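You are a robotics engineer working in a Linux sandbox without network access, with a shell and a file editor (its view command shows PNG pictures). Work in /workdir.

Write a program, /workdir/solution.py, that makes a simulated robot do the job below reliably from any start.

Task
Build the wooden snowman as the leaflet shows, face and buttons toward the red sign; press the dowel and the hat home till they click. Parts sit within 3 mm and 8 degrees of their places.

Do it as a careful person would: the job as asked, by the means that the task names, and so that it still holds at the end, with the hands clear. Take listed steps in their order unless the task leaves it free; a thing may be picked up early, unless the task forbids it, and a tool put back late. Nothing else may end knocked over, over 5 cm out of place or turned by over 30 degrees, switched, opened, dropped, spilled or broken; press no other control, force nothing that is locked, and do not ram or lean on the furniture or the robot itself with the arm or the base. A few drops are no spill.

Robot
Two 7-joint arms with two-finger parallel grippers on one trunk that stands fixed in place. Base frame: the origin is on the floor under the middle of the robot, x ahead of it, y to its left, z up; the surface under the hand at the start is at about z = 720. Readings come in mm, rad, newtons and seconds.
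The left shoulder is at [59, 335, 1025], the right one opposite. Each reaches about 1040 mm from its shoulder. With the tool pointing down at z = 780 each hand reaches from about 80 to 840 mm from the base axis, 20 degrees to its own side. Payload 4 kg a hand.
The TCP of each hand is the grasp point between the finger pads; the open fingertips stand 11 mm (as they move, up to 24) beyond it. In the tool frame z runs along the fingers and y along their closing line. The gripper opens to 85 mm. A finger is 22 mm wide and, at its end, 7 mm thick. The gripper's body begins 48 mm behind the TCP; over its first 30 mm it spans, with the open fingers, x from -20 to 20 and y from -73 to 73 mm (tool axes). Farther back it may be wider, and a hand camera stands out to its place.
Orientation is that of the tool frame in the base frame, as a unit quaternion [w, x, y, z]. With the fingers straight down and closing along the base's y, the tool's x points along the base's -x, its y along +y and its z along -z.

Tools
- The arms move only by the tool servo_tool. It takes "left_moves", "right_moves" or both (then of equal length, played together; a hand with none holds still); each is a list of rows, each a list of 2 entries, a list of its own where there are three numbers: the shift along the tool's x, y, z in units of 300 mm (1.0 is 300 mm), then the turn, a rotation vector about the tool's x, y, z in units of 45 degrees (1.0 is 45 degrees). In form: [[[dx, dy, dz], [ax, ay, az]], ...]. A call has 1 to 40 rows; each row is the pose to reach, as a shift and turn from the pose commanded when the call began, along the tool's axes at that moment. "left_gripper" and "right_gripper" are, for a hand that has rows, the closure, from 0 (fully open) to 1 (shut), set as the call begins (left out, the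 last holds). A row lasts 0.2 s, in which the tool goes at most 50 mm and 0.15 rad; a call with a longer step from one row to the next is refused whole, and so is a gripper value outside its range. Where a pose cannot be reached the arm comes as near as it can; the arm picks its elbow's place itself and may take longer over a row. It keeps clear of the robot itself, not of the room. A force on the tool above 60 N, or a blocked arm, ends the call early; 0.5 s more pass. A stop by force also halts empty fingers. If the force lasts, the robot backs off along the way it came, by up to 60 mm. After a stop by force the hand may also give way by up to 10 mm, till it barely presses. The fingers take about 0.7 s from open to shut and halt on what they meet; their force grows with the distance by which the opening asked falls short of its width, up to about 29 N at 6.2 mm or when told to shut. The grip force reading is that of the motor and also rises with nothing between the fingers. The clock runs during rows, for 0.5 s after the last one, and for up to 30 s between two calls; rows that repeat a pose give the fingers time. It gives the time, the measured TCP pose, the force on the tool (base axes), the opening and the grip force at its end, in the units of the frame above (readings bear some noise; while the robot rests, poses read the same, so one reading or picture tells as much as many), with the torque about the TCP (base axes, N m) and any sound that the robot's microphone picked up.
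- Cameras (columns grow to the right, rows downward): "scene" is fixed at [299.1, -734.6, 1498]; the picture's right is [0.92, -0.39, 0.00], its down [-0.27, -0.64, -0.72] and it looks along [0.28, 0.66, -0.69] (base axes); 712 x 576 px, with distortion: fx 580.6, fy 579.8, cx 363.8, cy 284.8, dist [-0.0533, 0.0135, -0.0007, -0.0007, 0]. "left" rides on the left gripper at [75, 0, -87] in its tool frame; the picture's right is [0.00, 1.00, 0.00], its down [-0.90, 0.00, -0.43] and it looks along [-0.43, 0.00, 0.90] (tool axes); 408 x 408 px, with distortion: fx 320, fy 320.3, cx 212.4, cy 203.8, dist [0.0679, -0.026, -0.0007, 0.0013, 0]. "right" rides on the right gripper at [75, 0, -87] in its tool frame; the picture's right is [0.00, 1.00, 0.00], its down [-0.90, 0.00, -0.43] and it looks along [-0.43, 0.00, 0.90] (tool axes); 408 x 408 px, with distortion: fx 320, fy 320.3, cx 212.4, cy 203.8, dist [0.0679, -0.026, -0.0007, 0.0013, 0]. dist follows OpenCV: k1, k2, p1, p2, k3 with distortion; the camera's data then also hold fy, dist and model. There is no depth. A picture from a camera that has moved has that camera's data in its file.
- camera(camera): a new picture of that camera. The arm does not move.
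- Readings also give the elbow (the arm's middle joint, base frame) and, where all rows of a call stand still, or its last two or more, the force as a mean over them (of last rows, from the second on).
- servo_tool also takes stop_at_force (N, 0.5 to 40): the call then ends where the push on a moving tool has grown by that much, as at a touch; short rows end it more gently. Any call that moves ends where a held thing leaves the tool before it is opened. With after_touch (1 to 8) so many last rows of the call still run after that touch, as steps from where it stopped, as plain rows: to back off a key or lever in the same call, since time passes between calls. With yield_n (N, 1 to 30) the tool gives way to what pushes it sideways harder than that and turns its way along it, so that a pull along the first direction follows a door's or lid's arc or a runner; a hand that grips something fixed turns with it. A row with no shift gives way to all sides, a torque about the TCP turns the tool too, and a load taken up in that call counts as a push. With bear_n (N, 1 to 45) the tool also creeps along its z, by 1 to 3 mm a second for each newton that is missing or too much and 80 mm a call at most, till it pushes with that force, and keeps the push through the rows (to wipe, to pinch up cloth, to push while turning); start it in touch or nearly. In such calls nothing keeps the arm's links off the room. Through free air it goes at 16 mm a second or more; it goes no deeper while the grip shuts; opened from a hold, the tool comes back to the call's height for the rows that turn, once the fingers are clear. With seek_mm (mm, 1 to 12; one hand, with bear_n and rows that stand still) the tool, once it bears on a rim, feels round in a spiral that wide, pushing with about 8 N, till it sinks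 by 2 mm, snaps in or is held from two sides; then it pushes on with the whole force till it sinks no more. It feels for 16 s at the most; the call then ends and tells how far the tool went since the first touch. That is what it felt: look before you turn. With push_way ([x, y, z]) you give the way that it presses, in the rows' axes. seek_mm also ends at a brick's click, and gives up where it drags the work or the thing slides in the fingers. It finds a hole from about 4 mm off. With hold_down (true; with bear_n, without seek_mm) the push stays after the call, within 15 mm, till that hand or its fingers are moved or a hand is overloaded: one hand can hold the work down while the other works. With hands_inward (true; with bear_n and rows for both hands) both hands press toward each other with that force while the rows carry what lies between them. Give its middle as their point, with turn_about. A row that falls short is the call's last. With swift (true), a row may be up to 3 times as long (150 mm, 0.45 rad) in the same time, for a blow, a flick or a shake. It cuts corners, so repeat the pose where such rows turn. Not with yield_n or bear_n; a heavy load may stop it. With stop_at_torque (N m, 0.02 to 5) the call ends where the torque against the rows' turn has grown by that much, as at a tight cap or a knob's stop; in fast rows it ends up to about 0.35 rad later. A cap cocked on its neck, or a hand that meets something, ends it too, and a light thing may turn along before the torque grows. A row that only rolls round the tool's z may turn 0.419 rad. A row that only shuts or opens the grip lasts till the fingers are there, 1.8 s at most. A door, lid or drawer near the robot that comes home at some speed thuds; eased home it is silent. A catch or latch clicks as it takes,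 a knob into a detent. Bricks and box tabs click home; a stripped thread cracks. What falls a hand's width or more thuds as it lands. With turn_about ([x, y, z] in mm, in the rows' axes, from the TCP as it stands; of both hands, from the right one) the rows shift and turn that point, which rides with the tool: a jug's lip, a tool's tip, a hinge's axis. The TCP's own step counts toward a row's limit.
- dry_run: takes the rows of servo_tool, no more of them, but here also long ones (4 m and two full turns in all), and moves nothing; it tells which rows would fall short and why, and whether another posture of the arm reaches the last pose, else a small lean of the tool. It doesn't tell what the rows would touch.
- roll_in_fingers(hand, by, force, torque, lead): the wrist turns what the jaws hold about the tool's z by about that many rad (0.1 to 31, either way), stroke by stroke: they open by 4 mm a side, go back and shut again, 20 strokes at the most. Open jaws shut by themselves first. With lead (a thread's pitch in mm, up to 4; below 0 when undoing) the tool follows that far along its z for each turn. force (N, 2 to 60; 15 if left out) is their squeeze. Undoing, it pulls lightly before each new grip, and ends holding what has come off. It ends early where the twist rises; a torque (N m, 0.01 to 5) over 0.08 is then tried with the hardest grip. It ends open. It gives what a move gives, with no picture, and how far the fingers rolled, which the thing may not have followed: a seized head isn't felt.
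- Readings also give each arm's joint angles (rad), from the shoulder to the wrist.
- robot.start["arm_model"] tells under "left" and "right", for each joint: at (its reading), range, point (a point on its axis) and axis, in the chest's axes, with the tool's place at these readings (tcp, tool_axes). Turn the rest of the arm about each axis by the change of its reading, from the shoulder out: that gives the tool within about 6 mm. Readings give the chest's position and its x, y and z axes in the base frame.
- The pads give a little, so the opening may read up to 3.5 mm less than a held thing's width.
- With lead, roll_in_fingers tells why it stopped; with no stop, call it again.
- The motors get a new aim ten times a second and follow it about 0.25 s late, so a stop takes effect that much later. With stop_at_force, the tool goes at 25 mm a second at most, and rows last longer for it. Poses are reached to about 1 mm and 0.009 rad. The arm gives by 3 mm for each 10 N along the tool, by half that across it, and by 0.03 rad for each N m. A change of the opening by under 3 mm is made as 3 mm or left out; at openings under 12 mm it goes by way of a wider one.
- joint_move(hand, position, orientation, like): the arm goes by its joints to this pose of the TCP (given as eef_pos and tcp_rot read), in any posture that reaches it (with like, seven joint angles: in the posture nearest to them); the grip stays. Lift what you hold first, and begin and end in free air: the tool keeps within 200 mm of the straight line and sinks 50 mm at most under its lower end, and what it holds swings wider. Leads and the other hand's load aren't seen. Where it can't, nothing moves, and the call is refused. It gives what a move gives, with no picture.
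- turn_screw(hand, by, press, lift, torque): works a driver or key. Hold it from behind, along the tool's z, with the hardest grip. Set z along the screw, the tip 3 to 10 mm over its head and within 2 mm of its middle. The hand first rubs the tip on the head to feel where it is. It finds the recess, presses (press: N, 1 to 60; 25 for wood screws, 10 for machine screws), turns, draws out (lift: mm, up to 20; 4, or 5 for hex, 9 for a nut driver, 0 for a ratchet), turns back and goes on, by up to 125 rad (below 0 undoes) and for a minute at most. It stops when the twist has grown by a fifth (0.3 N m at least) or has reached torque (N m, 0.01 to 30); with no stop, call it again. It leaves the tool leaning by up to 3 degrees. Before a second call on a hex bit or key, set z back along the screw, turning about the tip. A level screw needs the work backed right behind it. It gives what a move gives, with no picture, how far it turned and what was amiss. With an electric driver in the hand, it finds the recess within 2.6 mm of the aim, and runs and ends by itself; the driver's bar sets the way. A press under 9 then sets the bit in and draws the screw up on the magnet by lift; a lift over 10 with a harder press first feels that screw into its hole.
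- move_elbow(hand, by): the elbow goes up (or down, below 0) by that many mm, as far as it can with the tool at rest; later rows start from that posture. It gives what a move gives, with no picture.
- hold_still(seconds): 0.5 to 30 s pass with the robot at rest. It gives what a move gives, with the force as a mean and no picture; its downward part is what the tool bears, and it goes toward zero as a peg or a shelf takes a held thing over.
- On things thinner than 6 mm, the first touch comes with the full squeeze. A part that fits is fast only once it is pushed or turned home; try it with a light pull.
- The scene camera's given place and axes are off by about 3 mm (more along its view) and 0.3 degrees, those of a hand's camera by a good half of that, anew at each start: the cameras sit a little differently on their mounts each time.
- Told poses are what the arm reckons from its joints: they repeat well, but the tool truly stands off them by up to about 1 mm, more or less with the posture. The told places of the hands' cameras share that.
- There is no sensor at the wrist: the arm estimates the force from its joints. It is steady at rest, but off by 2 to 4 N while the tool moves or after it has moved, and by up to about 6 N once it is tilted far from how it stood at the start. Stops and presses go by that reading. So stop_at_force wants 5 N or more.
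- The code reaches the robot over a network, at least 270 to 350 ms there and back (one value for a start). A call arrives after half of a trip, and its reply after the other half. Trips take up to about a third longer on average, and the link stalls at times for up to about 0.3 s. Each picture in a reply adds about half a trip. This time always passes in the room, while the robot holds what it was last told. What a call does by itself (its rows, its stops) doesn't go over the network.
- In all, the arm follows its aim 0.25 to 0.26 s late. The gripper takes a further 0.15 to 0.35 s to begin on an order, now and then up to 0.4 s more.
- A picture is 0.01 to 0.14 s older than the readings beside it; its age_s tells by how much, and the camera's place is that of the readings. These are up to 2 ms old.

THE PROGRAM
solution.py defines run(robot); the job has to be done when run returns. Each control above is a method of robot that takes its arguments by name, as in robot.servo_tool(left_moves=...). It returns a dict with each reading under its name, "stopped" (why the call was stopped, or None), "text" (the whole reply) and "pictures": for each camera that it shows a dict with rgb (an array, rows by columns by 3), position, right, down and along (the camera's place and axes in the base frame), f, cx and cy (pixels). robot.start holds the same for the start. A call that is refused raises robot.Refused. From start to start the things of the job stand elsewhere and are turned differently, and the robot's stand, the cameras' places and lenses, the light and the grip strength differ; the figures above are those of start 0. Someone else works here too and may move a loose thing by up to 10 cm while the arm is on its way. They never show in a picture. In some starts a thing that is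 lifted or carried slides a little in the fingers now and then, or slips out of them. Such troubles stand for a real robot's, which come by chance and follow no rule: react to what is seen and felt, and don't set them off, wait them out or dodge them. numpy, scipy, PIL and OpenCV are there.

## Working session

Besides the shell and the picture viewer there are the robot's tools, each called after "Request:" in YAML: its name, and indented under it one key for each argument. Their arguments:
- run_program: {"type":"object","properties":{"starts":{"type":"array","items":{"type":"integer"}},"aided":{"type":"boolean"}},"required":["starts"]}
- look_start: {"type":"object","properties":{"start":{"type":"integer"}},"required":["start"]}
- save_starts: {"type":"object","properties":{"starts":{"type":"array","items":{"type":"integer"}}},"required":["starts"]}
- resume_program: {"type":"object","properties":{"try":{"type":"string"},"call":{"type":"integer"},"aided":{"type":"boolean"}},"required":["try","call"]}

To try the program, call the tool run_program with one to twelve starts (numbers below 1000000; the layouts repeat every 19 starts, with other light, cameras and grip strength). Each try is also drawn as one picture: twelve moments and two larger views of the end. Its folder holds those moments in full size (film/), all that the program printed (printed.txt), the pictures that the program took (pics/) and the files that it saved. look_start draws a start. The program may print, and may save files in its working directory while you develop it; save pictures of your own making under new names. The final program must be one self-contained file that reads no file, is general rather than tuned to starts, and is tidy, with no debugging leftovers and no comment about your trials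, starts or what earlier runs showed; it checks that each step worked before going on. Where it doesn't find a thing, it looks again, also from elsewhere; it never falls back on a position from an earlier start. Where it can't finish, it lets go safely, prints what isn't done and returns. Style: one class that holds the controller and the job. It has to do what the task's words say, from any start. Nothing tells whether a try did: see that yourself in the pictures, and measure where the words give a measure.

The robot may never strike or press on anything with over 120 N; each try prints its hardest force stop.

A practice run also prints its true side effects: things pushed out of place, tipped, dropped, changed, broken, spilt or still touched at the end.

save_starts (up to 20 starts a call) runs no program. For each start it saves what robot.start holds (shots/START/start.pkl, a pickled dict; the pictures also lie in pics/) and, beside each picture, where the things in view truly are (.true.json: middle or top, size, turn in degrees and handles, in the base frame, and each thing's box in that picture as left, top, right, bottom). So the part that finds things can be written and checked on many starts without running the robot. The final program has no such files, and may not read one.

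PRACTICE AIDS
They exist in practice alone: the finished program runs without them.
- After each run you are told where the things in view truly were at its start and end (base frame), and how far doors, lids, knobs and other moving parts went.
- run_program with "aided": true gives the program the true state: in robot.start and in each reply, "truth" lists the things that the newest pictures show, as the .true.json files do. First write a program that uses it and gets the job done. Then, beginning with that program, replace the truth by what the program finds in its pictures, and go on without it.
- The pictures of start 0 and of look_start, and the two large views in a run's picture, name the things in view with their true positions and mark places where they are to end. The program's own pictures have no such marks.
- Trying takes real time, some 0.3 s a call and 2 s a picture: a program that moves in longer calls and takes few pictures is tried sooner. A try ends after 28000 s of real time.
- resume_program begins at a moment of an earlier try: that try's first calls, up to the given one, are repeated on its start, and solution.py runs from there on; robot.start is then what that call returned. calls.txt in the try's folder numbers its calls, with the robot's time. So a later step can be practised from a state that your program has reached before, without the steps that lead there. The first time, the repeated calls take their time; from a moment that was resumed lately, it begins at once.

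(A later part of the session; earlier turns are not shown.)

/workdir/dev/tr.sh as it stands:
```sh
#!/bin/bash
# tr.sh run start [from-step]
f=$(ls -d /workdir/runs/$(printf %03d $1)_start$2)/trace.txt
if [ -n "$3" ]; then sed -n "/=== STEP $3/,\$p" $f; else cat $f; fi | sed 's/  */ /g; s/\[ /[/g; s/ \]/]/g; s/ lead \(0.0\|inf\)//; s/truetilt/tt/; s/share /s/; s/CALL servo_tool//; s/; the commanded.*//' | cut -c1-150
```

Request:
run_program:
  starts: [25,26,29,31,33,35,22,24,34,27,37,38]
  aided: true

```text
start 25: the program ran to its end; ended at 2161 s after 890 calls; force stops 0; side effects: none; picture: runs/042_start25/film.png
truly, at the start (base frame, mm): large ball middle [702.0, 187.0, 749.0], turned -85.0 degrees; buttoned ball middle [448.0, -333.0, 745.0], turned -81.0 degrees; felt scarf middle [460.0, 438.0, 730.0], turned -95.0 degrees; snowman head middle [490.0, 221.0, 742.0], turned 102.0 degrees; hat brim middle [655.0, -185.0, 737.0], turned -90.0 degrees; carrot nose middle [535.0, 305.0, 742.0], turned 180.0 degrees; twig arm middle [515.0, 397.0, 742.0], turned 90.0 degrees; twig arm middle [525.0, -297.0, 742.0], turned -90.0 degrees; long dowel middle [665.0, -85.0, 804.0], turned 180.0 degrees; hat crown middle [618.0, -346.0, 739.0], turned -45.0 degrees; log stand middle [595.0, 35.0, 743.0], turned -90.0 degrees; snowman project board middle [575.0, 35.0, 738.0], turned -90.0 degrees
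truly, at the end (base frame, mm): large ball middle [594.0, 33.0, 769.0], turned -85.0 degrees; buttoned ball middle [594.0, 32.0, 811.0], turned -86.0 degrees; felt scarf middle [596.0, 37.0, 834.0], turned -49.0 degrees; snowman head middle [593.0, 33.0, 854.0], turned -86.0 degrees; hat brim middle [594.0, 33.0, 872.0], turned -90.0 degrees; carrot nose middle [566.0, 31.0, 854.0], turned -177.0 degrees; twig arm middle [591.0, 69.0, 828.0], turned 94.0 degrees; twig arm middle [596.0, -5.0, 827.0], turned -86.0 degrees; hat crown middle [594.0, 32.0, 888.0], turned -161.0 degrees
scarf: the fingers missed the scarf
right twig: no hand can get there
scarf: no hand can get at the scarf
scarf: no hand can get at the scarf
scarf: no hand can get at the scarf
scarf: no hand can get at the scarf
scarf: no hand can get at the scarf
scarf: no hand can get at the scarf
scarf: no hand can get at the scarf
Not done: scarf

start 26: the program ran to its end; ended at 1309 s after 605 calls; force stops 0; side effects: none; picture: runs/042_start26/film.png
truly, at the start (base frame, mm): large ball middle [696.0, 105.0, 749.0], turned 43.0 degrees; buttoned ball middle [496.0, -204.0, 745.0], turned 94.0 degrees; felt scarf middle [494.0, 243.0, 730.0], turned -62.0 degrees; snowman head middle [507.0, 94.0, 742.0], turned 75.0 degrees; hat brim middle [655.0, -235.0, 737.0], turned -90.0 degrees; carrot nose middle [535.0, 255.0, 742.0], turned 180.0 degrees; twig arm middle [515.0, 347.0, 742.0], turned 90.0 degrees; twig arm middle [525.0, -347.0, 742.0], turned -90.0 degrees; long dowel middle [665.0, -135.0, 804.0], turned 180.0 degrees; hat crown middle [583.0, -358.0, 739.0], turned -100.0 degrees; log stand middle [595.0, -15.0, 743.0], turned -90.0 degrees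; snowman project board middle [575.0, -15.0, 738.0], turned -90.0 degrees; snowman leaflet middle [861.0, -5.0, 853.0], turned -86.0 degrees
truly, at the end (base frame, mm): large ball middle [596.0, -17.0, 769.0], turned 135.0 degrees; buttoned ball middle [595.0, -18.0, 811.0], turned -90.0 degrees; felt scarf middle [600.0, -15.0, 834.0], turned -90.0 degrees; snowman head middle [595.0, -18.0, 854.0], turned -90.0 degrees; hat brim middle [594.0, -18.0, 872.0], turned 60.0 degrees; carrot nose middle [567.0, -18.0, 854.0], turned -180.0 degrees; twig arm middle [595.0, 19.0, 828.0], turned 90.0 degrees; twig arm middle [595.0, -54.0, 827.0], turned -90.0 degrees; hat crown middle [594.0, -18.0, 888.0], turned 169.0 degrees
   REFUSED joint_move it found no way there; nothing moved
nose: the fingers missed the nose
The snowman is built.

start 29: the program ran to its end; ended at 402 s after 187 calls; force stops 0; side effects: snow chest on the floor; picture: runs/042_start29/film.png
truly, at the start (base frame, mm): large ball middle [671.0, 57.0, 749.0], turned -143.0 degrees; buttoned ball middle [499.0, 37.0, 745.0], turned 97.0 degrees; felt scarf middle [684.0, 268.0, 730.0], turned -136.0 degrees; snowman head middle [522.0, 115.0, 742.0], turned 112.0 degrees; hat brim middle [705.0, -285.0, 737.0], turned -90.0 degrees; carrot nose middle [585.0, 205.0, 742.0], turned 180.0 degrees; twig arm middle [565.0, 297.0, 742.0], turned 90.0 degrees; twig arm middle [575.0, -397.0, 742.0], turned -90.0 degrees; long dowel middle [715.0, -185.0, 804.0], turned 180.0 degrees; hat crown middle [715.0, -461.0, 739.0], turned -67.0 degrees; log stand middle [645.0, -65.0, 743.0], turned -90.0 degrees; snowman project board middle [625.0, -65.0, 738.0], turned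 -90.0 degrees
truly, at the end (base frame, mm): large ball middle [645.0, -65.0, 769.0], turned -53.0 degrees; buttoned ball middle [211.0, 161.0, 23.0], turned 0.0 degrees; felt scarf middle [684.0, 268.0, 730.0], turned -136.0 degrees; snowman head middle [522.0, 115.0, 742.0], turned 112.0 degrees; hat brim middle [705.0, -285.0, 737.0], turned -90.0 degrees; carrot nose middle [585.0, 205.0, 742.0], turned 180.0 degrees; twig arm middle [565.0, 297.0, 742.0], turned 90.0 degrees; twig arm middle [575.0, -397.0, 742.0], turned -90.0 degrees; long dowel middle [645.0, -65.0, 810.0], turned 120.0 degrees; hat crown middle [715.0, -461.0, 739.0], turned -67.0 degrees
   REFUSED joint_move it found no way there; nothing moved
buttoned ball: the buttoned ball slipped out of the fingers
buttoned ball: no hand can get there
buttoned ball: no hand can get there
buttoned ball: no hand can get there
buttoned ball: no hand can get there
buttoned ball: no hand can get there
buttoned ball: no hand can get there
Not done: buttoned ball, scarf, head, brim, crown, nose, left twig, right twig

start 31: the program ran to its end; ended at 1138 s after 577 calls; force stops 0; side effects: none; picture: runs/042_start31/film.png
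truly, at the start (base frame, mm): large ball middle [620.0, 38.0, 749.0], turned 47.0 degrees; buttoned ball middle [472.0, -452.0, 745.0], turned 18.0 degrees; felt scarf middle [455.0, 219.0, 730.0], turned 145.0 degrees; snowman head middle [509.0, 18.0, 742.0], turned 30.0 degrees; hat brim middle [655.0, -335.0, 737.0], turned -90.0 degrees; carrot nose middle [535.0, 155.0, 742.0], turned 180.0 degrees; twig arm middle [515.0, 247.0, 742.0], turned 90.0 degrees; twig arm middle [525.0, -447.0, 742.0], turned -90.0 degrees; long dowel middle [665.0, -235.0, 804.0], turned 180.0 degrees; hat crown middle [628.0, -447.0, 739.0], turned 52.0 degrees; log stand middle [595.0, -115.0, 743.0], turned -90.0 degrees; snowman project board middle [575.0, -115.0, 738.0], turned -90.0 degrees; snowman leaflet middle [864.0, -157.0, 853.0], turned -89.0 degrees
truly, at the end (base frame, mm): large ball middle [594.0, -116.0, 769.0], turned 16.0 degrees; buttoned ball middle [593.0, -116.0, 811.0], turned -89.0 degrees; felt scarf middle [598.0, -113.0, 834.0], turned -89.0 degrees; snowman head middle [594.0, -115.0, 854.0], turned -88.0 degrees; hat brim middle [593.0, -115.0, 872.0], turned -150.0 degrees; carrot nose middle [566.0, -116.0, 854.0], turned -179.0 degrees; twig arm middle [592.0, -79.0, 828.0], turned 92.0 degrees; twig arm middle [594.0, -152.0, 828.0], turned -89.0 degrees; long dowel middle [593.0, -116.0, 810.0], turned 30.0 degrees; hat crown middle [593.0, -115.0, 888.0], turned 112.0 degrees; log stand middle [594.0, -116.0, 743.0], turned -90.0 degrees; snowman project board middle [575.0, -115.0, 738.0], turned -90.0 degrees
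The snowman is built.

start 33: the program ran to its end; ended at 1406 s after 650 calls; force stops 0; side effects: none; picture: runs/042_start33/film.png
truly, at the start (base frame, mm): large ball middle [666.0, 128.0, 749.0], turned 78.0 degrees; buttoned ball middle [595.0, -299.0, 745.0], turned 8.0 degrees; felt scarf middle [513.0, 346.0, 730.0], turned -103.0 degrees; snowman head middle [637.0, 40.0, 742.0], turned -105.0 degrees; hat brim middle [705.0, -285.0, 737.0], turned -90.0 degrees; carrot nose middle [585.0, 205.0, 742.0], turned 180.0 degrees; twig arm middle [565.0, 297.0, 742.0], turned 90.0 degrees; twig arm middle [575.0, -397.0, 742.0], turned -90.0 degrees; long dowel middle [715.0, -185.0, 804.0], turned -180.0 degrees; hat crown middle [677.0, -346.0, 739.0], turned -74.0 degrees; log stand middle [645.0, -65.0, 743.0], turned -90.0 degrees; snowman project board middle [625.0, -65.0, 738.0], turned -90.0 degrees
truly, at the end (base frame, mm): large ball middle [646.0, -65.0, 769.0], turned 139.0 degrees; buttoned ball middle [646.0, -65.0, 811.0], turned -91.0 degrees; felt scarf middle [651.0, -63.0, 834.0], turned -90.0 degrees; snowman head middle [647.0, -65.0, 854.0], turned -89.0 degrees; hat brim middle [647.0, -65.0, 872.0], turned 149.0 degrees; carrot nose middle [618.0, -65.0, 854.0], turned 180.0 degrees; twig arm middle [647.0, -28.0, 828.0], turned 89.0 degrees; twig arm middle [645.0, -101.0, 828.0], turned -91.0 degrees; hat crown middle [646.0, -65.0, 888.0], turned 166.0 degrees
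scarf: there is no free way to the scarf
The snowman is built.

start 35: the program ran to its end; ended at 1425 s after 659 calls; force stops 0; side effects: none; picture: runs/042_start35/film.png
truly, at the start (base frame, mm): large ball middle [697.0, 123.0, 749.0], turned -78.0 degrees; buttoned ball middle [440.0, -86.0, 745.0], turned -94.0 degrees; felt scarf middle [422.0, 218.0, 729.0], turned 101.0 degrees; snowman head middle [496.0, 18.0, 742.0], turned -93.0 degrees; hat brim middle [655.0, -335.0, 737.0], turned -90.0 degrees; carrot nose middle [535.0, 155.0, 742.0], turned 180.0 degrees; twig arm middle [515.0, 247.0, 742.0], turned 90.0 degrees; twig arm middle [525.0, -447.0, 742.0], turned -90.0 degrees; long dowel middle [665.0, -235.0, 804.0], turned 180.0 degrees; hat crown middle [590.0, -388.0, 739.0], turned -54.0 degrees; log stand middle [595.0, -115.0, 743.0], turned -90.0 degrees; snowman project board middle [575.0, -115.0, 738.0], turned -90.0 degrees
truly, at the end (base frame, mm): large ball middle [596.0, -115.0, 769.0], turned -77.0 degrees; buttoned ball middle [595.0, -114.0, 811.0], turned -90.0 degrees; felt scarf middle [599.0, -111.0, 834.0], turned -83.0 degrees; snowman head middle [595.0, -114.0, 854.0], turned -90.0 degrees; hat brim middle [595.0, -114.0, 872.0], turned -121.0 degrees; carrot nose middle [568.0, -114.0, 854.0], turned 180.0 degrees; twig arm middle [595.0, -77.0, 828.0], turned 90.0 degrees; twig arm middle [595.0, -151.0, 828.0], turned -90.0 degrees; hat crown middle [596.0, -114.0, 888.0], turned -83.0 degrees; log stand middle [596.0, -115.0, 743.0], turned -90.0 degrees; snowman project board middle [575.0, -115.0, 738.0], turned -90.0 degrees
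scarf: no hand can get at the scarf
The snowman is built.

start 22: the program ran to its end; ended at 1516 s after 696 calls; force stops 0; side effects: none; picture: runs/042_start22/film.png
truly, at the start (base frame, mm): large ball middle [751.0, -166.0, 749.0], turned 151.0 degrees; buttoned ball middle [600.0, -241.0, 745.0], turned -43.0 degrees; felt scarf middle [647.0, 137.0, 730.0], turned -34.0 degrees; snowman head middle [414.0, 115.0, 736.0], turned -108.0 degrees; hat brim middle [705.0, -335.0, 737.0], turned -90.0 degrees; carrot nose middle [585.0, 155.0, 742.0], turned 180.0 degrees; twig arm middle [565.0, 247.0, 742.0], turned 90.0 degrees; twig arm middle [575.0, -447.0, 742.0], turned -90.0 degrees; long dowel middle [715.0, -235.0, 804.0], turned 180.0 degrees; hat crown middle [661.0, -474.0, 739.0], turned -120.0 degrees; log stand middle [645.0, -115.0, 743.0], turned -90.0 degrees; snowman project board middle [625.0, -115.0, 738.0], turned -90.0 degrees
truly, at the end (base frame, mm): large ball middle [648.0, -114.0, 769.0], turned -150.0 degrees; buttoned ball middle [647.0, -115.0, 811.0], turned -92.0 degrees; felt scarf middle [653.0, -113.0, 834.0], turned -93.0 degrees; snowman head middle [648.0, -115.0, 854.0], turned -93.0 degrees; hat brim middle [649.0, -115.0, 872.0], turned -63.0 degrees; carrot nose middle [619.0, -115.0, 752.0], turned -84.0 degrees; twig arm middle [649.0, -78.0, 827.0], turned 88.0 degrees; twig arm middle [646.0, -152.0, 828.0], turned -93.0 degrees; hat crown middle [648.0, -115.0, 889.0], turned -155.0 degrees
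The snowman is built.

start 24: the program ran to its end; ended at 1202 s after 586 calls; force stops 0; side effects: none; picture: runs/042_start24/film.png
truly, at the start (base frame, mm): large ball middle [810.0, 264.0, 743.0], turned -13.0 degrees; buttoned ball middle [482.0, -224.0, 745.0], turned -154.0 degrees; felt scarf middle [434.0, 329.0, 730.0], turned 45.0 degrees; snowman head middle [479.0, 104.0, 742.0], turned -127.0 degrees; hat brim middle [655.0, -285.0, 737.0], turned -90.0 degrees; carrot nose middle [535.0, 205.0, 742.0], turned 180.0 degrees; twig arm middle [515.0, 297.0, 742.0], turned 90.0 degrees; twig arm middle [525.0, -397.0, 742.0], turned -90.0 degrees; long dowel middle [665.0, -185.0, 804.0], turned 180.0 degrees; hat crown middle [668.0, -395.0, 739.0], turned -151.0 degrees; log stand middle [595.0, -65.0, 743.0], turned -90.0 degrees; snowman project board middle [575.0, -65.0, 738.0], turned -90.0 degrees; snowman leaflet middle [868.0, -130.0, 853.0], turned -96.0 degrees
truly, at the end (base frame, mm): large ball middle [595.0, -65.0, 769.0], turned -73.0 degrees; buttoned ball middle [594.0, -65.0, 811.0], turned -90.0 degrees; felt scarf middle [599.0, -63.0, 834.0], turned -90.0 degrees; snowman head middle [595.0, -65.0, 854.0], turned -90.0 degrees; hat brim middle [594.0, -65.0, 872.0], turned -90.0 degrees; carrot nose middle [567.0, -65.0, 854.0], turned 180.0 degrees; twig arm middle [595.0, -28.0, 828.0], turned 90.0 degrees; hat crown middle [595.0, -65.0, 888.0], turned 179.0 degrees
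The snowman is built.

start 34: the program ran to its end; ended at 1316 s after 645 calls; force stops 0; side effects: none; picture: runs/042_start34/film.png
truly, at the start (base frame, mm): large ball middle [647.0, 185.0, 749.0], turned -19.0 degrees; buttoned ball middle [566.0, -180.0, 745.0], turned -157.0 degrees; felt scarf middle [420.0, 322.0, 728.0], turned -43.0 degrees; snowman head middle [365.0, 238.0, 736.0], turned 7.0 degrees; hat brim middle [655.0, -235.0, 737.0], turned -90.0 degrees; carrot nose middle [535.0, 255.0, 742.0], turned 180.0 degrees; twig arm middle [515.0, 347.0, 742.0], turned 90.0 degrees; twig arm middle [525.0, -347.0, 742.0], turned -90.0 degrees; long dowel middle [665.0, -135.0, 804.0], turned 180.0 degrees; hat crown middle [664.0, -398.0, 739.0], turned -166.0 degrees; log stand middle [595.0, -15.0, 743.0], turned -90.0 degrees; snowman project board middle [575.0, -15.0, 738.0], turned -90.0 degrees; snowman leaflet middle [862.0, -54.0, 853.0], turned -84.0 degrees
truly, at the end (base frame, mm): large ball middle [594.0, -15.0, 769.0], turned 40.0 degrees; buttoned ball middle [594.0, -14.0, 811.0], turned -90.0 degrees; felt scarf middle [599.0, -11.0, 834.0], turned -90.0 degrees; snowman head middle [594.0, -14.0, 854.0], turned -90.0 degrees; hat brim middle [594.0, -14.0, 872.0], turned -90.0 degrees; carrot nose middle [566.0, -14.0, 854.0], turned 179.0 degrees; twig arm middle [594.0, 23.0, 828.0], turned 90.0 degrees; twig arm middle [594.0, -51.0, 828.0], turned -90.0 degrees; hat crown middle [594.0, -14.0, 888.0], turned -48.0 degrees
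head: the fingers met something on their way to the head
   REFUSED joint_move it found no way there; nothing moved
The snowman is built.

start 27: the program ran to its end; ended at 1218 s after 609 calls; force stops 0; side effects: none; picture: runs/042_start27/film.png
truly, at the start (base frame, mm): large ball middle [616.0, 158.0, 749.0], turned 70.0 degrees; buttoned ball middle [586.0, -317.0, 745.0], turned 147.0 degrees; felt scarf middle [546.0, 300.0, 730.0], turned -92.0 degrees; snowman head middle [433.0, -216.0, 742.0], turned -113.0 degrees; hat brim middle [655.0, -285.0, 737.0], turned -90.0 degrees; carrot nose middle [535.0, 205.0, 742.0], turned 180.0 degrees; twig arm middle [515.0, 297.0, 742.0], turned 90.0 degrees; twig arm middle [525.0, -397.0, 742.0], turned -90.0 degrees; long dowel middle [665.0, -185.0, 804.0], turned 180.0 degrees; hat crown middle [631.0, -396.0, 739.0], turned -169.0 degrees; log stand middle [595.0, -65.0, 743.0], turned -90.0 degrees; snowman project board middle [575.0, -65.0, 738.0], turned -90.0 degrees; snowman leaflet middle [869.0, -80.0, 853.0], turned -91.0 degrees
truly, at the end (base frame, mm): large ball middle [593.0, -66.0, 769.0], turned 135.0 degrees; buttoned ball middle [593.0, -65.0, 811.0], turned -85.0 degrees; felt scarf middle [597.0, -62.0, 834.0], turned -79.0 degrees; snowman head middle [593.0, -64.0, 854.0], turned -88.0 degrees; hat brim middle [593.0, -64.0, 872.0], turned 93.0 degrees; carrot nose middle [565.0, -65.0, 854.0], turned -179.0 degrees; twig arm middle [500.0, 80.0, 729.0], turned 104.0 degrees; twig arm middle [525.0, -397.0, 742.0], turned -90.0 degrees; hat crown middle [592.0, -64.0, 888.0], turned 16.0 degrees; snowman project board middle [575.0, -65.0,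 738.0], turned -90.0 degrees; log stand middle [593.0, -66.0, 743.0], turned -85.0 degrees; snowman leaflet middle [869.0, -80.0, 853.0], turned -91.0 degrees
left twig: the left twig is no longer where it was
left twig: the fingers missed the left twig
left twig: no hand can get there
left twig: no hand can get there
left twig: no hand can get there
left twig: no hand can get there
left twig: no hand can get there
Not done: left twig, right twig

start 37: the program ran to its end; ended at 1420 s after 658 calls; force stops 0; side effects: none; picture: runs/042_start37/film.png
truly, at the start (base frame, mm): large ball middle [752.0, 124.0, 749.0], turned 6.0 degrees; buttoned ball middle [533.0, -310.0, 745.0], turned 66.0 degrees; felt scarf middle [527.0, 148.0, 730.0], turned 65.0 degrees; snowman head middle [609.0, -264.0, 742.0], turned 109.0 degrees; hat brim middle [705.0, -335.0, 737.0], turned -90.0 degrees; carrot nose middle [585.0, 155.0, 742.0], turned 180.0 degrees; twig arm middle [565.0, 247.0, 742.0], turned 90.0 degrees; twig arm middle [575.0, -447.0, 742.0], turned -90.0 degrees; long dowel middle [715.0, -235.0, 804.0], turned -180.0 degrees; hat crown middle [677.0, -496.0, 739.0], turned -30.0 degrees; log stand middle [645.0, -115.0, 743.0], turned -90.0 degrees; snowman project board middle [625.0, -115.0, 738.0], turned -90.0 degrees
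truly, at the end (base frame, mm): large ball middle [644.0, -116.0, 769.0], turned 71.0 degrees; buttoned ball middle [643.0, -116.0, 811.0], turned -81.0 degrees; felt scarf middle [648.0, -112.0, 834.0], turned -81.0 degrees; snowman head middle [644.0, -115.0, 854.0], turned -81.0 degrees; hat brim middle [644.0, -114.0, 872.0], turned -172.0 degrees; carrot nose middle [617.0, -119.0, 854.0], turned -171.0 degrees; twig arm middle [654.0, -57.0, 745.0], turned 98.0 degrees; twig arm middle [575.0, -447.0, 742.0], turned -90.0 degrees; hat crown middle [644.0, -114.0, 888.0], turned -31.0 degrees
scarf: the fingers missed the scarf
crown: the crown is no longer where it was
crown: no hand can get at the crown
crown: no hand can get at the crown
   REFUSED joint_move it found no way there; nothing moved
   REFUSED joint_move it found no way there; nothing moved
left twig: there is no free way to the snowman with the left twig
left twig: no hand can get at the left twig
left twig: no hand can get at the left twig
left twig: no hand can get at the left twig
left twig: cannot make out how the left twig lies
left twig: cannot make out how the left twig lies
left twig: cannot make out how the left twig lies
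Not done: left twig, right twig

start 38: the program ran to its end; ended at 1229 s after 601 calls; force stops 0; side effects: none; picture: runs/042_start38/film.png
truly, at the start (base frame, mm): large ball middle [694.0, 38.0, 749.0], turned -54.0 degrees; buttoned ball middle [582.0, -268.0, 745.0], turned 175.0 degrees; felt scarf middle [468.0, 360.0, 730.0], turned 104.0 degrees; snowman head middle [505.0, 144.0, 742.0], turned -152.0 degrees; hat brim middle [655.0, -285.0, 737.0], turned -90.0 degrees; carrot nose middle [535.0, 205.0, 742.0], turned 180.0 degrees; twig arm middle [515.0, 297.0, 742.0], turned 90.0 degrees; twig arm middle [525.0, -397.0, 742.0], turned -90.0 degrees; long dowel middle [665.0, -185.0, 804.0], turned 180.0 degrees; hat crown middle [599.0, -403.0, 739.0], turned -66.0 degrees; log stand middle [595.0, -65.0, 743.0], turned -90.0 degrees; snowman project board middle [575.0, -65.0, 738.0], turned -90.0 degrees
truly, at the end (base frame, mm): large ball middle [595.0, -64.0, 769.0], turned 6.0 degrees; buttoned ball middle [596.0, -64.0, 811.0], turned -91.0 degrees; felt scarf middle [600.0, -62.0, 834.0], turned -91.0 degrees; snowman head middle [596.0, -64.0, 854.0], turned -91.0 degrees; hat brim middle [596.0, -64.0, 872.0], turned 178.0 degrees; carrot nose middle [569.0, -64.0, 854.0], turned 180.0 degrees; twig arm middle [500.0, 80.0, 729.0], turned 90.0 degrees; twig arm middle [525.0, -397.0, 742.0], turned -90.0 degrees; hat crown middle [595.0, -64.0, 888.0], turned 53.0 degrees; log stand middle [595.0, -65.0, 743.0], turned -90.0 degrees; snowman project board middle [575.0, -65.0, 738.0], turned -90.0 degrees; snowman leaflet middle [869.0, -136.0, 853.0], turned -95.0 degrees
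left twig: no hand can get there
left twig: no hand can get there
left twig: no hand can get there
left twig: no hand can get there
left twig: no hand can get there
left twig: no hand can get there
left twig: no hand can get there
Not done: left twig, right twig
```

```bash
cd /workdir && dev/tr.sh 42 38 "left twig" | head -60; echo; dev/tr.sh 42 27 "left twig" | head -70
```

```text
[403 834s] === STEP left twig
[405 838s] inspect left twig l 1 [515.4 297.5 742.3] az -23.1 tilt 89.6 s0.76 err [0.4 0.5 0.3] yaw -0.1 tt 0
[407 841s] inspect left twig l 2 [515.4 297.1 742.4] az 123.4 tilt 90.8 s0.86 err [0.4 0.1 0.4] yaw 0.2 tt 0
[407 841s] PLAN left twig left cost 26 pick az -90 tilt 62 camaz -90 put az -90 tilt 37 camaz -90 [595. -29. 828.] yaw -90 grip [-8. 0. 22.8]
[412 860s] take left twig l 1 [515.3 297.2 742.] az 90.1 tilt 90.0 s0.83 err [0.3 0.2 -0.] yaw 0.1 tt 0
[420 878s] see_load left twig l 1 [582.9 -6.5 839.3] az -90.6 tilt 64.9 s0.82 err [-0.1 0.5 0.3] yaw 0.2 tt 25
[420 878s] see_host stand l 1 [595.1 -65.1 736.] az 179.4 tilt 0.0 s0.97 err [0.1 -0.1 0.] yaw -0.6 tt 0
[420 878s] see_host buttoned ball l 1 [595.5 -64.7 811.] az 179.2 tilt 0.4 s0.90 err [-0.5 -0.7 0.] yaw 0.2 tt 0
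[422 889s] >> left twig: no hand can get there
[424 892s] see_load left twig l 1 [499.6 80. 754.9] az -178.7 tilt 90.0 s0.97 err [-0.4 1. -0.1] yaw 0.7 tt 0
[439 920s] inspect left twig l 1 [499.8 80.7 730.6] az -88.5 tilt 89.6 s0.86 err [-0.2 1.7 1.6] yaw 0.1 tt 0
[441 924s] inspect left twig l 2 [500.1 79.9 730.] az -98.5 tilt 89.5 s0.76 err [0.1 0.9 1.] yaw -0.0 tt 0
[441 924s] PLAN left twig left cost 33 pick az -90 tilt 57 camaz -90 put az -90 tilt 32 camaz -90 [595. -28. 828.] yaw -90 grip [-7.6 0. 24.3]
[444 930s] take left twig l 1 [500. 79.5 729.3] az -90.3 tilt 90.0 s0.67 err [-0. 0.5 0.3] yaw -0.3 tt 0
[452 946s] see_load left twig l 1 [606.3 -5.8 838.8] az -89.4 tilt 64.5 s0.87 err [0.3 0.2 -0.2] yaw 0.2 tt 26
[452 946s] see_host stand l 1 [595.1 -64.5 736.] az -179.7 tilt 0.0 s1.00 err [0.1 0.5 0.] yaw 0.3 tt 0
[452 946s] see_host buttoned ball l 1 [595.4 -64.2 811.] az 179.6 tilt 0.5 s0.94 err [-0.6 -0.2 0.] yaw 0.6 tt 0
[453 948s] >> left twig: no hand can get there
[455 951s] see_load left twig l 1 [499.9 80.3 754.8] az 31.9 tilt 90.1 s0.87 err [-0.1 0.3 -0.2] yaw -0.2 tt 0
[467 974s] inspect left twig l 1 [499.6 81.3 730.3] az -171.3 tilt 89.7 s0.83 err [-0.4 1.3 1.3] yaw 0.1 tt 0
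[469 978s] inspect left twig l 2 [499.9 80.7 729.3] az -132.5 tilt 89.6 s0.76 err [-0.1 0.7 0.3] yaw 0.1 tt 0
[469 978s] PLAN left twig left cost 58 pick az -90 tilt 57 camaz -90 put az -91 tilt 31 camaz -91 [596. -28. 828.] yaw -91 grip [-7.6 0. 24.3]
[472 984s] take left twig l 1 [501.7 79.7 729.2] az -90.0 tilt 90.0 s0.74 err [1.7 -0.3 0.2] yaw -0.0 tt 0
[480 998s] see_load left twig l 1 [607.8 -5.8 838.4] az -90.1 tilt 64.5 s0.67 err [-0.2 0.2 -0.6] yaw -0.1 tt 26
[480 998s] see_host stand l 1 [595.5 -64.7 736.] az -179.9 tilt 0.0 s1.00 err [0.5 0.3 0.] yaw 0.1 tt 0
[480 998s] see_host buttoned ball l 1 [595.6 -64.5 811.] az 179.5 tilt 0.6 s0.96 err [-0.4 -0.5 0.] yaw 0.5 tt 0
[481 1001s] >> left twig: no hand can get there
[483 1004s] see_load left twig l 1 [500. 79.8 754.6] az -0.0 tilt 90.0 s0.75 err [-0. -0.2 -0.4] yaw 0.1 tt 3
[495 1027s] inspect left twig l 1 [499.9 81.5 729.9] az 168.4 tilt 90.3 s0.85 err [-0.1 0.5 0.9] yaw 0.0 tt 0
[497 1031s] inspect left twig l 2 [500.2 80.9 728.9] az -150.2 tilt 89.9 s0.78 err [0.2 -0.1 -0.1] yaw 0.2 tt 0
[497 1031s] PLAN left twig left cost 83 pick az -90 tilt 57 camaz -90 put az -91 tilt 31 camaz -91 [595. -28. 828.] yaw -91 grip [-7.6 0. 24.3]
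[500 1037s] take left twig l 1 [500. 81.6 729.3] az -90.1 tilt 90.0 s0.71 err [-0. 0.6 0.3] yaw -0.1 tt 0
[507 1049s] see_load left twig l 1 [607.5 -5.5 840.2] az -90.2 tilt 64.2 s1.00 err [0.5 0.5 0.2] yaw -0.3 tt 26
[507 1049s] see_host stand l 1 [595.4 -64.6 736.] az -179.9 tilt 0.0 s1.00 err [0.4 0.4 0.] yaw 0.1 tt 0
[507 1049s] see_host buttoned ball l 1 [595.6 -64.5 811.] az 179.5 tilt 0.8 s0.94 err [-0.4 -0.5 0.] yaw 0.5 tt 0
[508 1051s] >> left twig: no hand can get there
[510 1055s] see_load left twig l 1 [499.4 79.9 755.2] az 20.8 tilt 90.1 s0.92 err [-0.6 0.9 0.2] yaw 0.2 tt 1
[522 1078s] inspect left twig l 1 [500. 80.2 730.] az -177.4 tilt 90.0 s0.84 err [-0. 1.2 1.] yaw 0.1 tt 0
[524 1082s] inspect left twig l 2 [500.3 79.6 729.1] az -18.6 tilt 89.8 s0.77 err [0.3 0.6 0.1] yaw 0.1 tt 0
[524 1082s] PLAN left twig left cost 109 pick az -90 tilt 57 camaz -90 put az -90 tilt 31 camaz -90 [595. -29. 828.] yaw -91 grip [-7.6 0. 24.3]
[527 1088s] take left twig l 1 [500.2 79.6 729.2] az -90.1 tilt 90.0 s0.65 err [0.2 0.6 0.2] yaw -0.1 tt 0
[534 1101s] see_load left twig l 1 [607.4 -5.6 838.9] az -90.4 tilt 64.2 s1.00 err [0.4 0.4 -0.1] yaw 0.9 tt 26
[534 1101s] see_host stand l 1 [595.6 -64.7 736.] az -179.8 tilt 0.0 s1.00 err [0.6 0.3 0.] yaw 0.2 tt 0
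[534 1101s] see_host buttoned ball l 1 [595.7 -64.4 811.] az 179.5 tilt 0.8 s0.97 err [-0.3 -0.4 0.] yaw 0.5 tt 0
[535 1104s] >> left twig: no hand can get there
[537 1107s] see_load left twig l 1 [500.5 80.1 754.6] az 16.5 tilt 90.0 s1.00 err [-0.5 1.1 -0.4] yaw 0.1 tt 0
[550 1131s] inspect left twig l 1 [499.7 80.3 730.2] az 173.3 tilt 90.2 s0.84 err [0.7 0.3 1.2] yaw -0.2 tt 0
[552 1134s] inspect left twig l 2 [499.6 80.5 730.5] az -169.7 tilt 89.8 s0.80 err [0.6 0.5 1.5] yaw -0.1 tt 0
[552 1134s] PLAN left twig left cost 133 pick az -90 tilt 57 camaz -90 put az -90 tilt 31 camaz -90 [595. -28. 828.] yaw -91 grip [-7.6 0. 24.3]
[555 1140s] take left twig l 1 [499.8 80.3 729.3] az -90.2 tilt 90.0 s0.70 err [0.8 0.3 0.3] yaw -0.2 tt 0
[562 1152s] see_load left twig l 1 [607.2 -5.6 840.6] az -90.0 tilt 63.8 s1.00 err [-0.8 0.4 0.6] yaw -0.1 tt 26
[562 1152s] see_host stand l 1 [595.1 -64.7 736.] az -179.7 tilt 0.0 s1.00 err [0.1 0.3 0.] yaw 0.3 tt 0
[562 1152s] see_host buttoned ball l 1 [595.4 -64.6 811.] az 179.6 tilt 0.9 s0.95 err [-0.6 -0.6 0.] yaw 0.6 tt 0
[563 1154s] >> left twig: no hand can get there
[565 1157s] see_load left twig l 1 [500.3 80.1 754.1] az 32.7 tilt 90.2 s1.00 err [0.3 1.1 -0.9] yaw 0.4 tt 0
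[578 1185s] inspect left twig l 1 [500.5 80. 730.6] az -55.4 tilt 89.6 s0.74 err [0.5 1. 1.6] yaw -0.3 tt 0
[580 1190s] inspect left twig l 2 [500.4 79.8 729.7] az 125.3 tilt 90.3 s0.83 err [0.4 0.8 0.7] yaw -0.2 tt 0
[580 1190s] PLAN left twig left cost 159 pick az -90 tilt 57 camaz -90 put az -90 tilt 31 camaz -91 [595. -29. 829.] yaw -91 grip [-7.6 0. 24.3]
[583 1197s] take left twig l 1 [501. 78.7 729.3] az 89.6 tilt 90.0 s0.78 err [1. -0.3 0.3] yaw -0.4 tt 0
[590 1209s] see_load left twig l 1 [607.5 -6.5 840.4] az -90.1 tilt 64.2 s0.65 err [-0.5 -0.5 -0.6] yaw 0.4 tt 26

[430 843s] === STEP left twig
[432 846s] inspect left twig l 1 [517.2 302.4 742.1] az 78.5 tilt 90.5 s0.66 err [0.2 2.4 2.1] yaw 9.8 tt 68
[434 850s] inspect left twig l 2 [516.5 301.7 739.7] az -55.5 tilt 84.1 s0.71 err [-0.5 1.7 -0.3] yaw 8.0 tt 68
[434 850s] PLAN left twig left cost 29 pick az -64 tilt 51 camaz -64 put az -87 tilt 32 camaz -87 [591. -29. 828.] yaw -87 grip [-7.6 0. 23.5]
[437 858s] take left twig l 1 [517.3 299.1 742.] az -67.0 tilt 84.1 s0.35 err [0.3 -0.9 2.] yaw 5.0 tt 68
[437 858s] >> left twig: the left twig is no longer where it was
[441 864s] inspect left twig l 1 [514.5 308.1 742.2] az -47.1 tilt 92.7 s0.59 err [-2.5 8.1 2.2] yaw 178.1 tt 68
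[443 870s] inspect left twig l 2 [516. 302.3 742.6] az -57.1 tilt 108.4 s0.64 err [-1. 2.3 2.6] yaw 180.0 tt 68
[447 877s] inspect left twig r 1 [591.7 -27.7 828.9] az -70.6 tilt 69.7 s0.44 err [74.7 -327.7 88.9] yaw -8.2 tt 68
[450 885s] inspect left twig r 2 [595.3 -30.7 827.] az -60.6 tilt 69.9 s0.33 err [78.3 -330.7 87.] yaw -4.6 tt 68
[461 916s] inspect left twig l 1 [514.8 299.6 736.6] az -66.0 tilt 100.7 s0.76 err [-2.2 -0.4 -3.4] yaw -173.5 tt 68
[463 920s] inspect left twig l 2 [516.7 299.7 739.5] az -63.7 tilt 107.7 s0.77 err [-0.3 -0.3 -0.5] yaw -178.0 tt 68
[463 920s] PLAN left twig left cost 64 pick az 116 tilt 18 camaz -70 put az -120 tilt 0 camaz 60 [500. 80. 729.] yaw 0 grip [7. 0. 21.1]
[466 927s] take left twig l 1 [516.9 300.4 738.4] az -64.9 tilt 107.7 s0.67 err [-0.1 0.4 -1.6] yaw -179.1 tt 68
[472 937s] >> left twig: the fingers missed the left twig
[477 948s] inspect left twig l 1 [515.7 303.9 739.4] az -81.8 tilt 94.8 s0.65 err [-1.3 3.9 -0.6] yaw -177.9 tt 68
[479 951s] inspect left twig l 2 [517.1 300.3 739.9] az -75.4 tilt 70.1 s0.75 err [0.1 0.3 -0.1] yaw 1.0 tt 68
[479 951s] PLAN left twig left cost 49 pick az -70 tilt 42 camaz -73 put az -87 tilt 37 camaz -87 [591. -29. 828.] yaw -87 grip [-8. 0. 22.8]
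[482 960s] take left twig l 1 [517.2 300.4 739.8] az -75.6 tilt 70.1 s0.86 err [0.2 0.4 -0.2] yaw 0.7 tt 68
[490 976s] see_load left twig l 1 [578. -6.8 838.8] az -85.1 tilt 65.0 s0.63 err [-0. 2.2 -1.2] yaw 0.3 tt 48
[490 976s] see_host stand l 1 [593.3 -65.8 736.] az -175.4 tilt 0.0 s0.98 err [0.3 0.2 -0.] yaw -0.4 tt 0
[490 976s] see_host buttoned ball l 1 [593.1 -65.1 811.] az -175.3 tilt 0.4 s0.96 err [0.1 -0.1 -0.] yaw -0.3 tt 0
[492 987s] >> left twig: no hand can get there
[494 990s] see_load left twig l 1 [499.5 80.4 765.4] az -73.2 tilt 70.2 s0.63 err [-0.5 1.4 -0.6] yaw 0.5 tt 47
[507 1014s] inspect left twig l 1 [503. 84.7 735.7] az -20.0 tilt 86.8 s0.83 err [-3. 1.7 5.7] yaw 1.5 tt 9
[509 1018s] inspect left twig l 2 [506. 83.7 729.8] az 14.0 tilt 90.0 s0.75 err [-0. 0.7 -0.2] yaw 0.3 tt 9
[509 1018s] PLAN left twig left cost 26 pick az -76 tilt 62 camaz -76 put az -84 tilt 37 camaz -84 [590. -29. 828.] yaw -85 grip [-8. 0. 23.7]
[512 1025s] take left twig l 1 [505.7 83.5 729.3] az -76.0 tilt 90.0 s0.83 err [-0.3 0.5 -0.7] yaw 0.0 tt 9
[519 1036s] see_load left twig l 1 [576.1 -6. 839.5] az -84.6 tilt 64.6 s0.86 err [0.1 1. 0.5] yaw 0.1 tt 25
[519 1036s] see_host stand l 1 [593. -65.5 736.] az -174.5 tilt 0.0 s1.00 err [-0. 0.5 0.] yaw 0.5 tt 0
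[519 1036s] see_host buttoned ball l 1 [593. -65. 811.] az -175.0 tilt 0.8 s0.98 err [-0. -0. 0.] yaw 0.0 tt 0
[520 1038s] >> left twig: no hand can get there
[522 1042s] see_load left twig l 1 [500.2 80.1 755.1] az 97.8 tilt 90.1 s0.89 err [0.2 1.1 0.1] yaw 0.4 tt 0
[534 1065s] inspect left twig l 1 [499.5 80. 730.3] az 87.2 tilt 91.0 s0.89 err [-0.5 -0. 1.3] yaw -0.3 tt 0
[536 1073s] inspect left twig l 2 [499.9 80.1 729.5] az 3.0 tilt 89.8 s0.88 err [-0.1 0.1 0.5] yaw 0.3 tt 0
[536 1073s] PLAN left twig left cost 52 pick az -76 tilt 62 camaz -76 put az -85 tilt 36 camaz -85 [590. -29. 828.] yaw -85 grip [-8. 0. 23.7]
[539 1080s] take left twig l 1 [500. 80.6 729.2] az -75.7 tilt 90.0 s0.90 err [-0. 0.6 0.2] yaw 0.3 tt 0
[546 1091s] see_load left twig l 1 [576. -7.6 839.3] az -85.4 tilt 64.2 s1.00 err [0. 0.4 0.3] yaw 0.2 tt 26
[546 1091s] see_host stand l 1 [593.3 -66. 736.] az -174.6 tilt 0.0 s1.00 err [0.3 0. 0.] yaw 0.4 tt 0
[546 1091s] see_host buttoned ball l 1 [593.3 -65.3 811.] az -174.9 tilt 1.0 s0.99 err [0.3 -0.3 0.] yaw 0.1 tt 0
[547 1093s] >> left twig: no hand can get there
[549 1096s] see_load left twig l 1 [500.5 79.5 753.9] az 9.3 tilt 90.0 s1.00 err [-0.5 1.5 -0.1] yaw 0.3 tt 0
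[560 1118s] inspect left twig l 1 [499.3 79.1 730.5] az 74.6 tilt 91.1 s0.89 err [-0.7 0.1 1.5] yaw -0.3 tt 0
[562 1126s] inspect left twig l 2 [500. 79.3 729.2] az -4.8 tilt 89.7 s0.85 err [0. 0.3 0.2] yaw 0.5 tt 0
[562 1126s] PLAN left twig left cost 77 pick az -76 tilt 62 camaz -76 put az -85 tilt 36 camaz -85 [590. -29. 829.] yaw -85 grip [-8. 0. 23.7]
[565 1133s] take left twig l 1 [500. 79.8 729.3] az -75.7 tilt 90.0 s0.81 err [-0. 0.8 0.3] yaw 0.3 tt 0
[572 1144s] see_load left twig l 1 [576.5 -6.9 839.8] az -84.6 tilt 64.0 s1.00 err [0.5 1.1 0.8] yaw 0.1 tt 26
[572 1144s] see_host stand l 1 [593.2 -65.9 736.] az -174.7 tilt 0.0 s1.00 err [0.2 0.1 0.] yaw 0.3 tt 0
[572 1144s] see_host buttoned ball l 1 [593.1 -65.1 811.] az -175.2 tilt 1.0 s0.99 err [0.1 -0.1 0.] yaw -0.2 tt 0
[573 1146s] >> left twig: no hand can get there
[575 1150s] see_load left twig l 1 [499.8 79.9 754.6] az -62.4 tilt 90.0 s1.00 err [-0.2 0.9 -0.4] yaw 0.0 tt 0
[586 1173s] inspect left twig l 1 [499.7 79.5 730.4] az 56.0 tilt 90.5 s0.89 err [-0.3 0.5 1.4] yaw -0.5 tt 0
[588 1181s] inspect left twig l 2 [500.4 79.6 729.2] az 2.7 tilt 89.6 s0.87 err [0.4 0.6 0.2] yaw 0.1 tt 0
[588 1181s] PLAN left twig left cost 102 pick az -76 tilt 62 camaz -76 put az -85 tilt 36 camaz -85 [590. -30. 829.] yaw -85 grip [-8. 0. 23.7]
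[591 1187s] take left twig l 1 [500.4 79. 729.2] az -76.1 tilt 90.0 s0.77 err [0.4 0. 0.2] yaw -0.1 tt 0
[598 1198s] see_load left twig l 1 [575.9 -6.7 839.6] az -85.0 tilt 64.0 s0.82 err [-0.1 0.3 -0.4] yaw 0.0 tt 26
[598 1198s] see_host stand l 1 [593.2 -65.3 736.] az -174.6 tilt 0.0 s0.97 err [0.2 0.7 -0.] yaw 0.4 tt 0
[598 1198s] see_host buttoned ball l 1 [593.1 -64.5 811.] az -175.0 tilt 1.0 s0.98 err [0.1 0.5 0.] yaw 0.0 tt 0
[599 1200s] >> left twig: no hand can get there
[599 1200s] === FAILED left twig
[601 1204s] see_load left twig l 1 [500.1 80.6 754.3] az 116.2 tilt 90.1 s0.79 err [0.1 0.6 0.3] yaw -0.1 tt 0
[609 1217s] >> Not done: left twig, right twig
```

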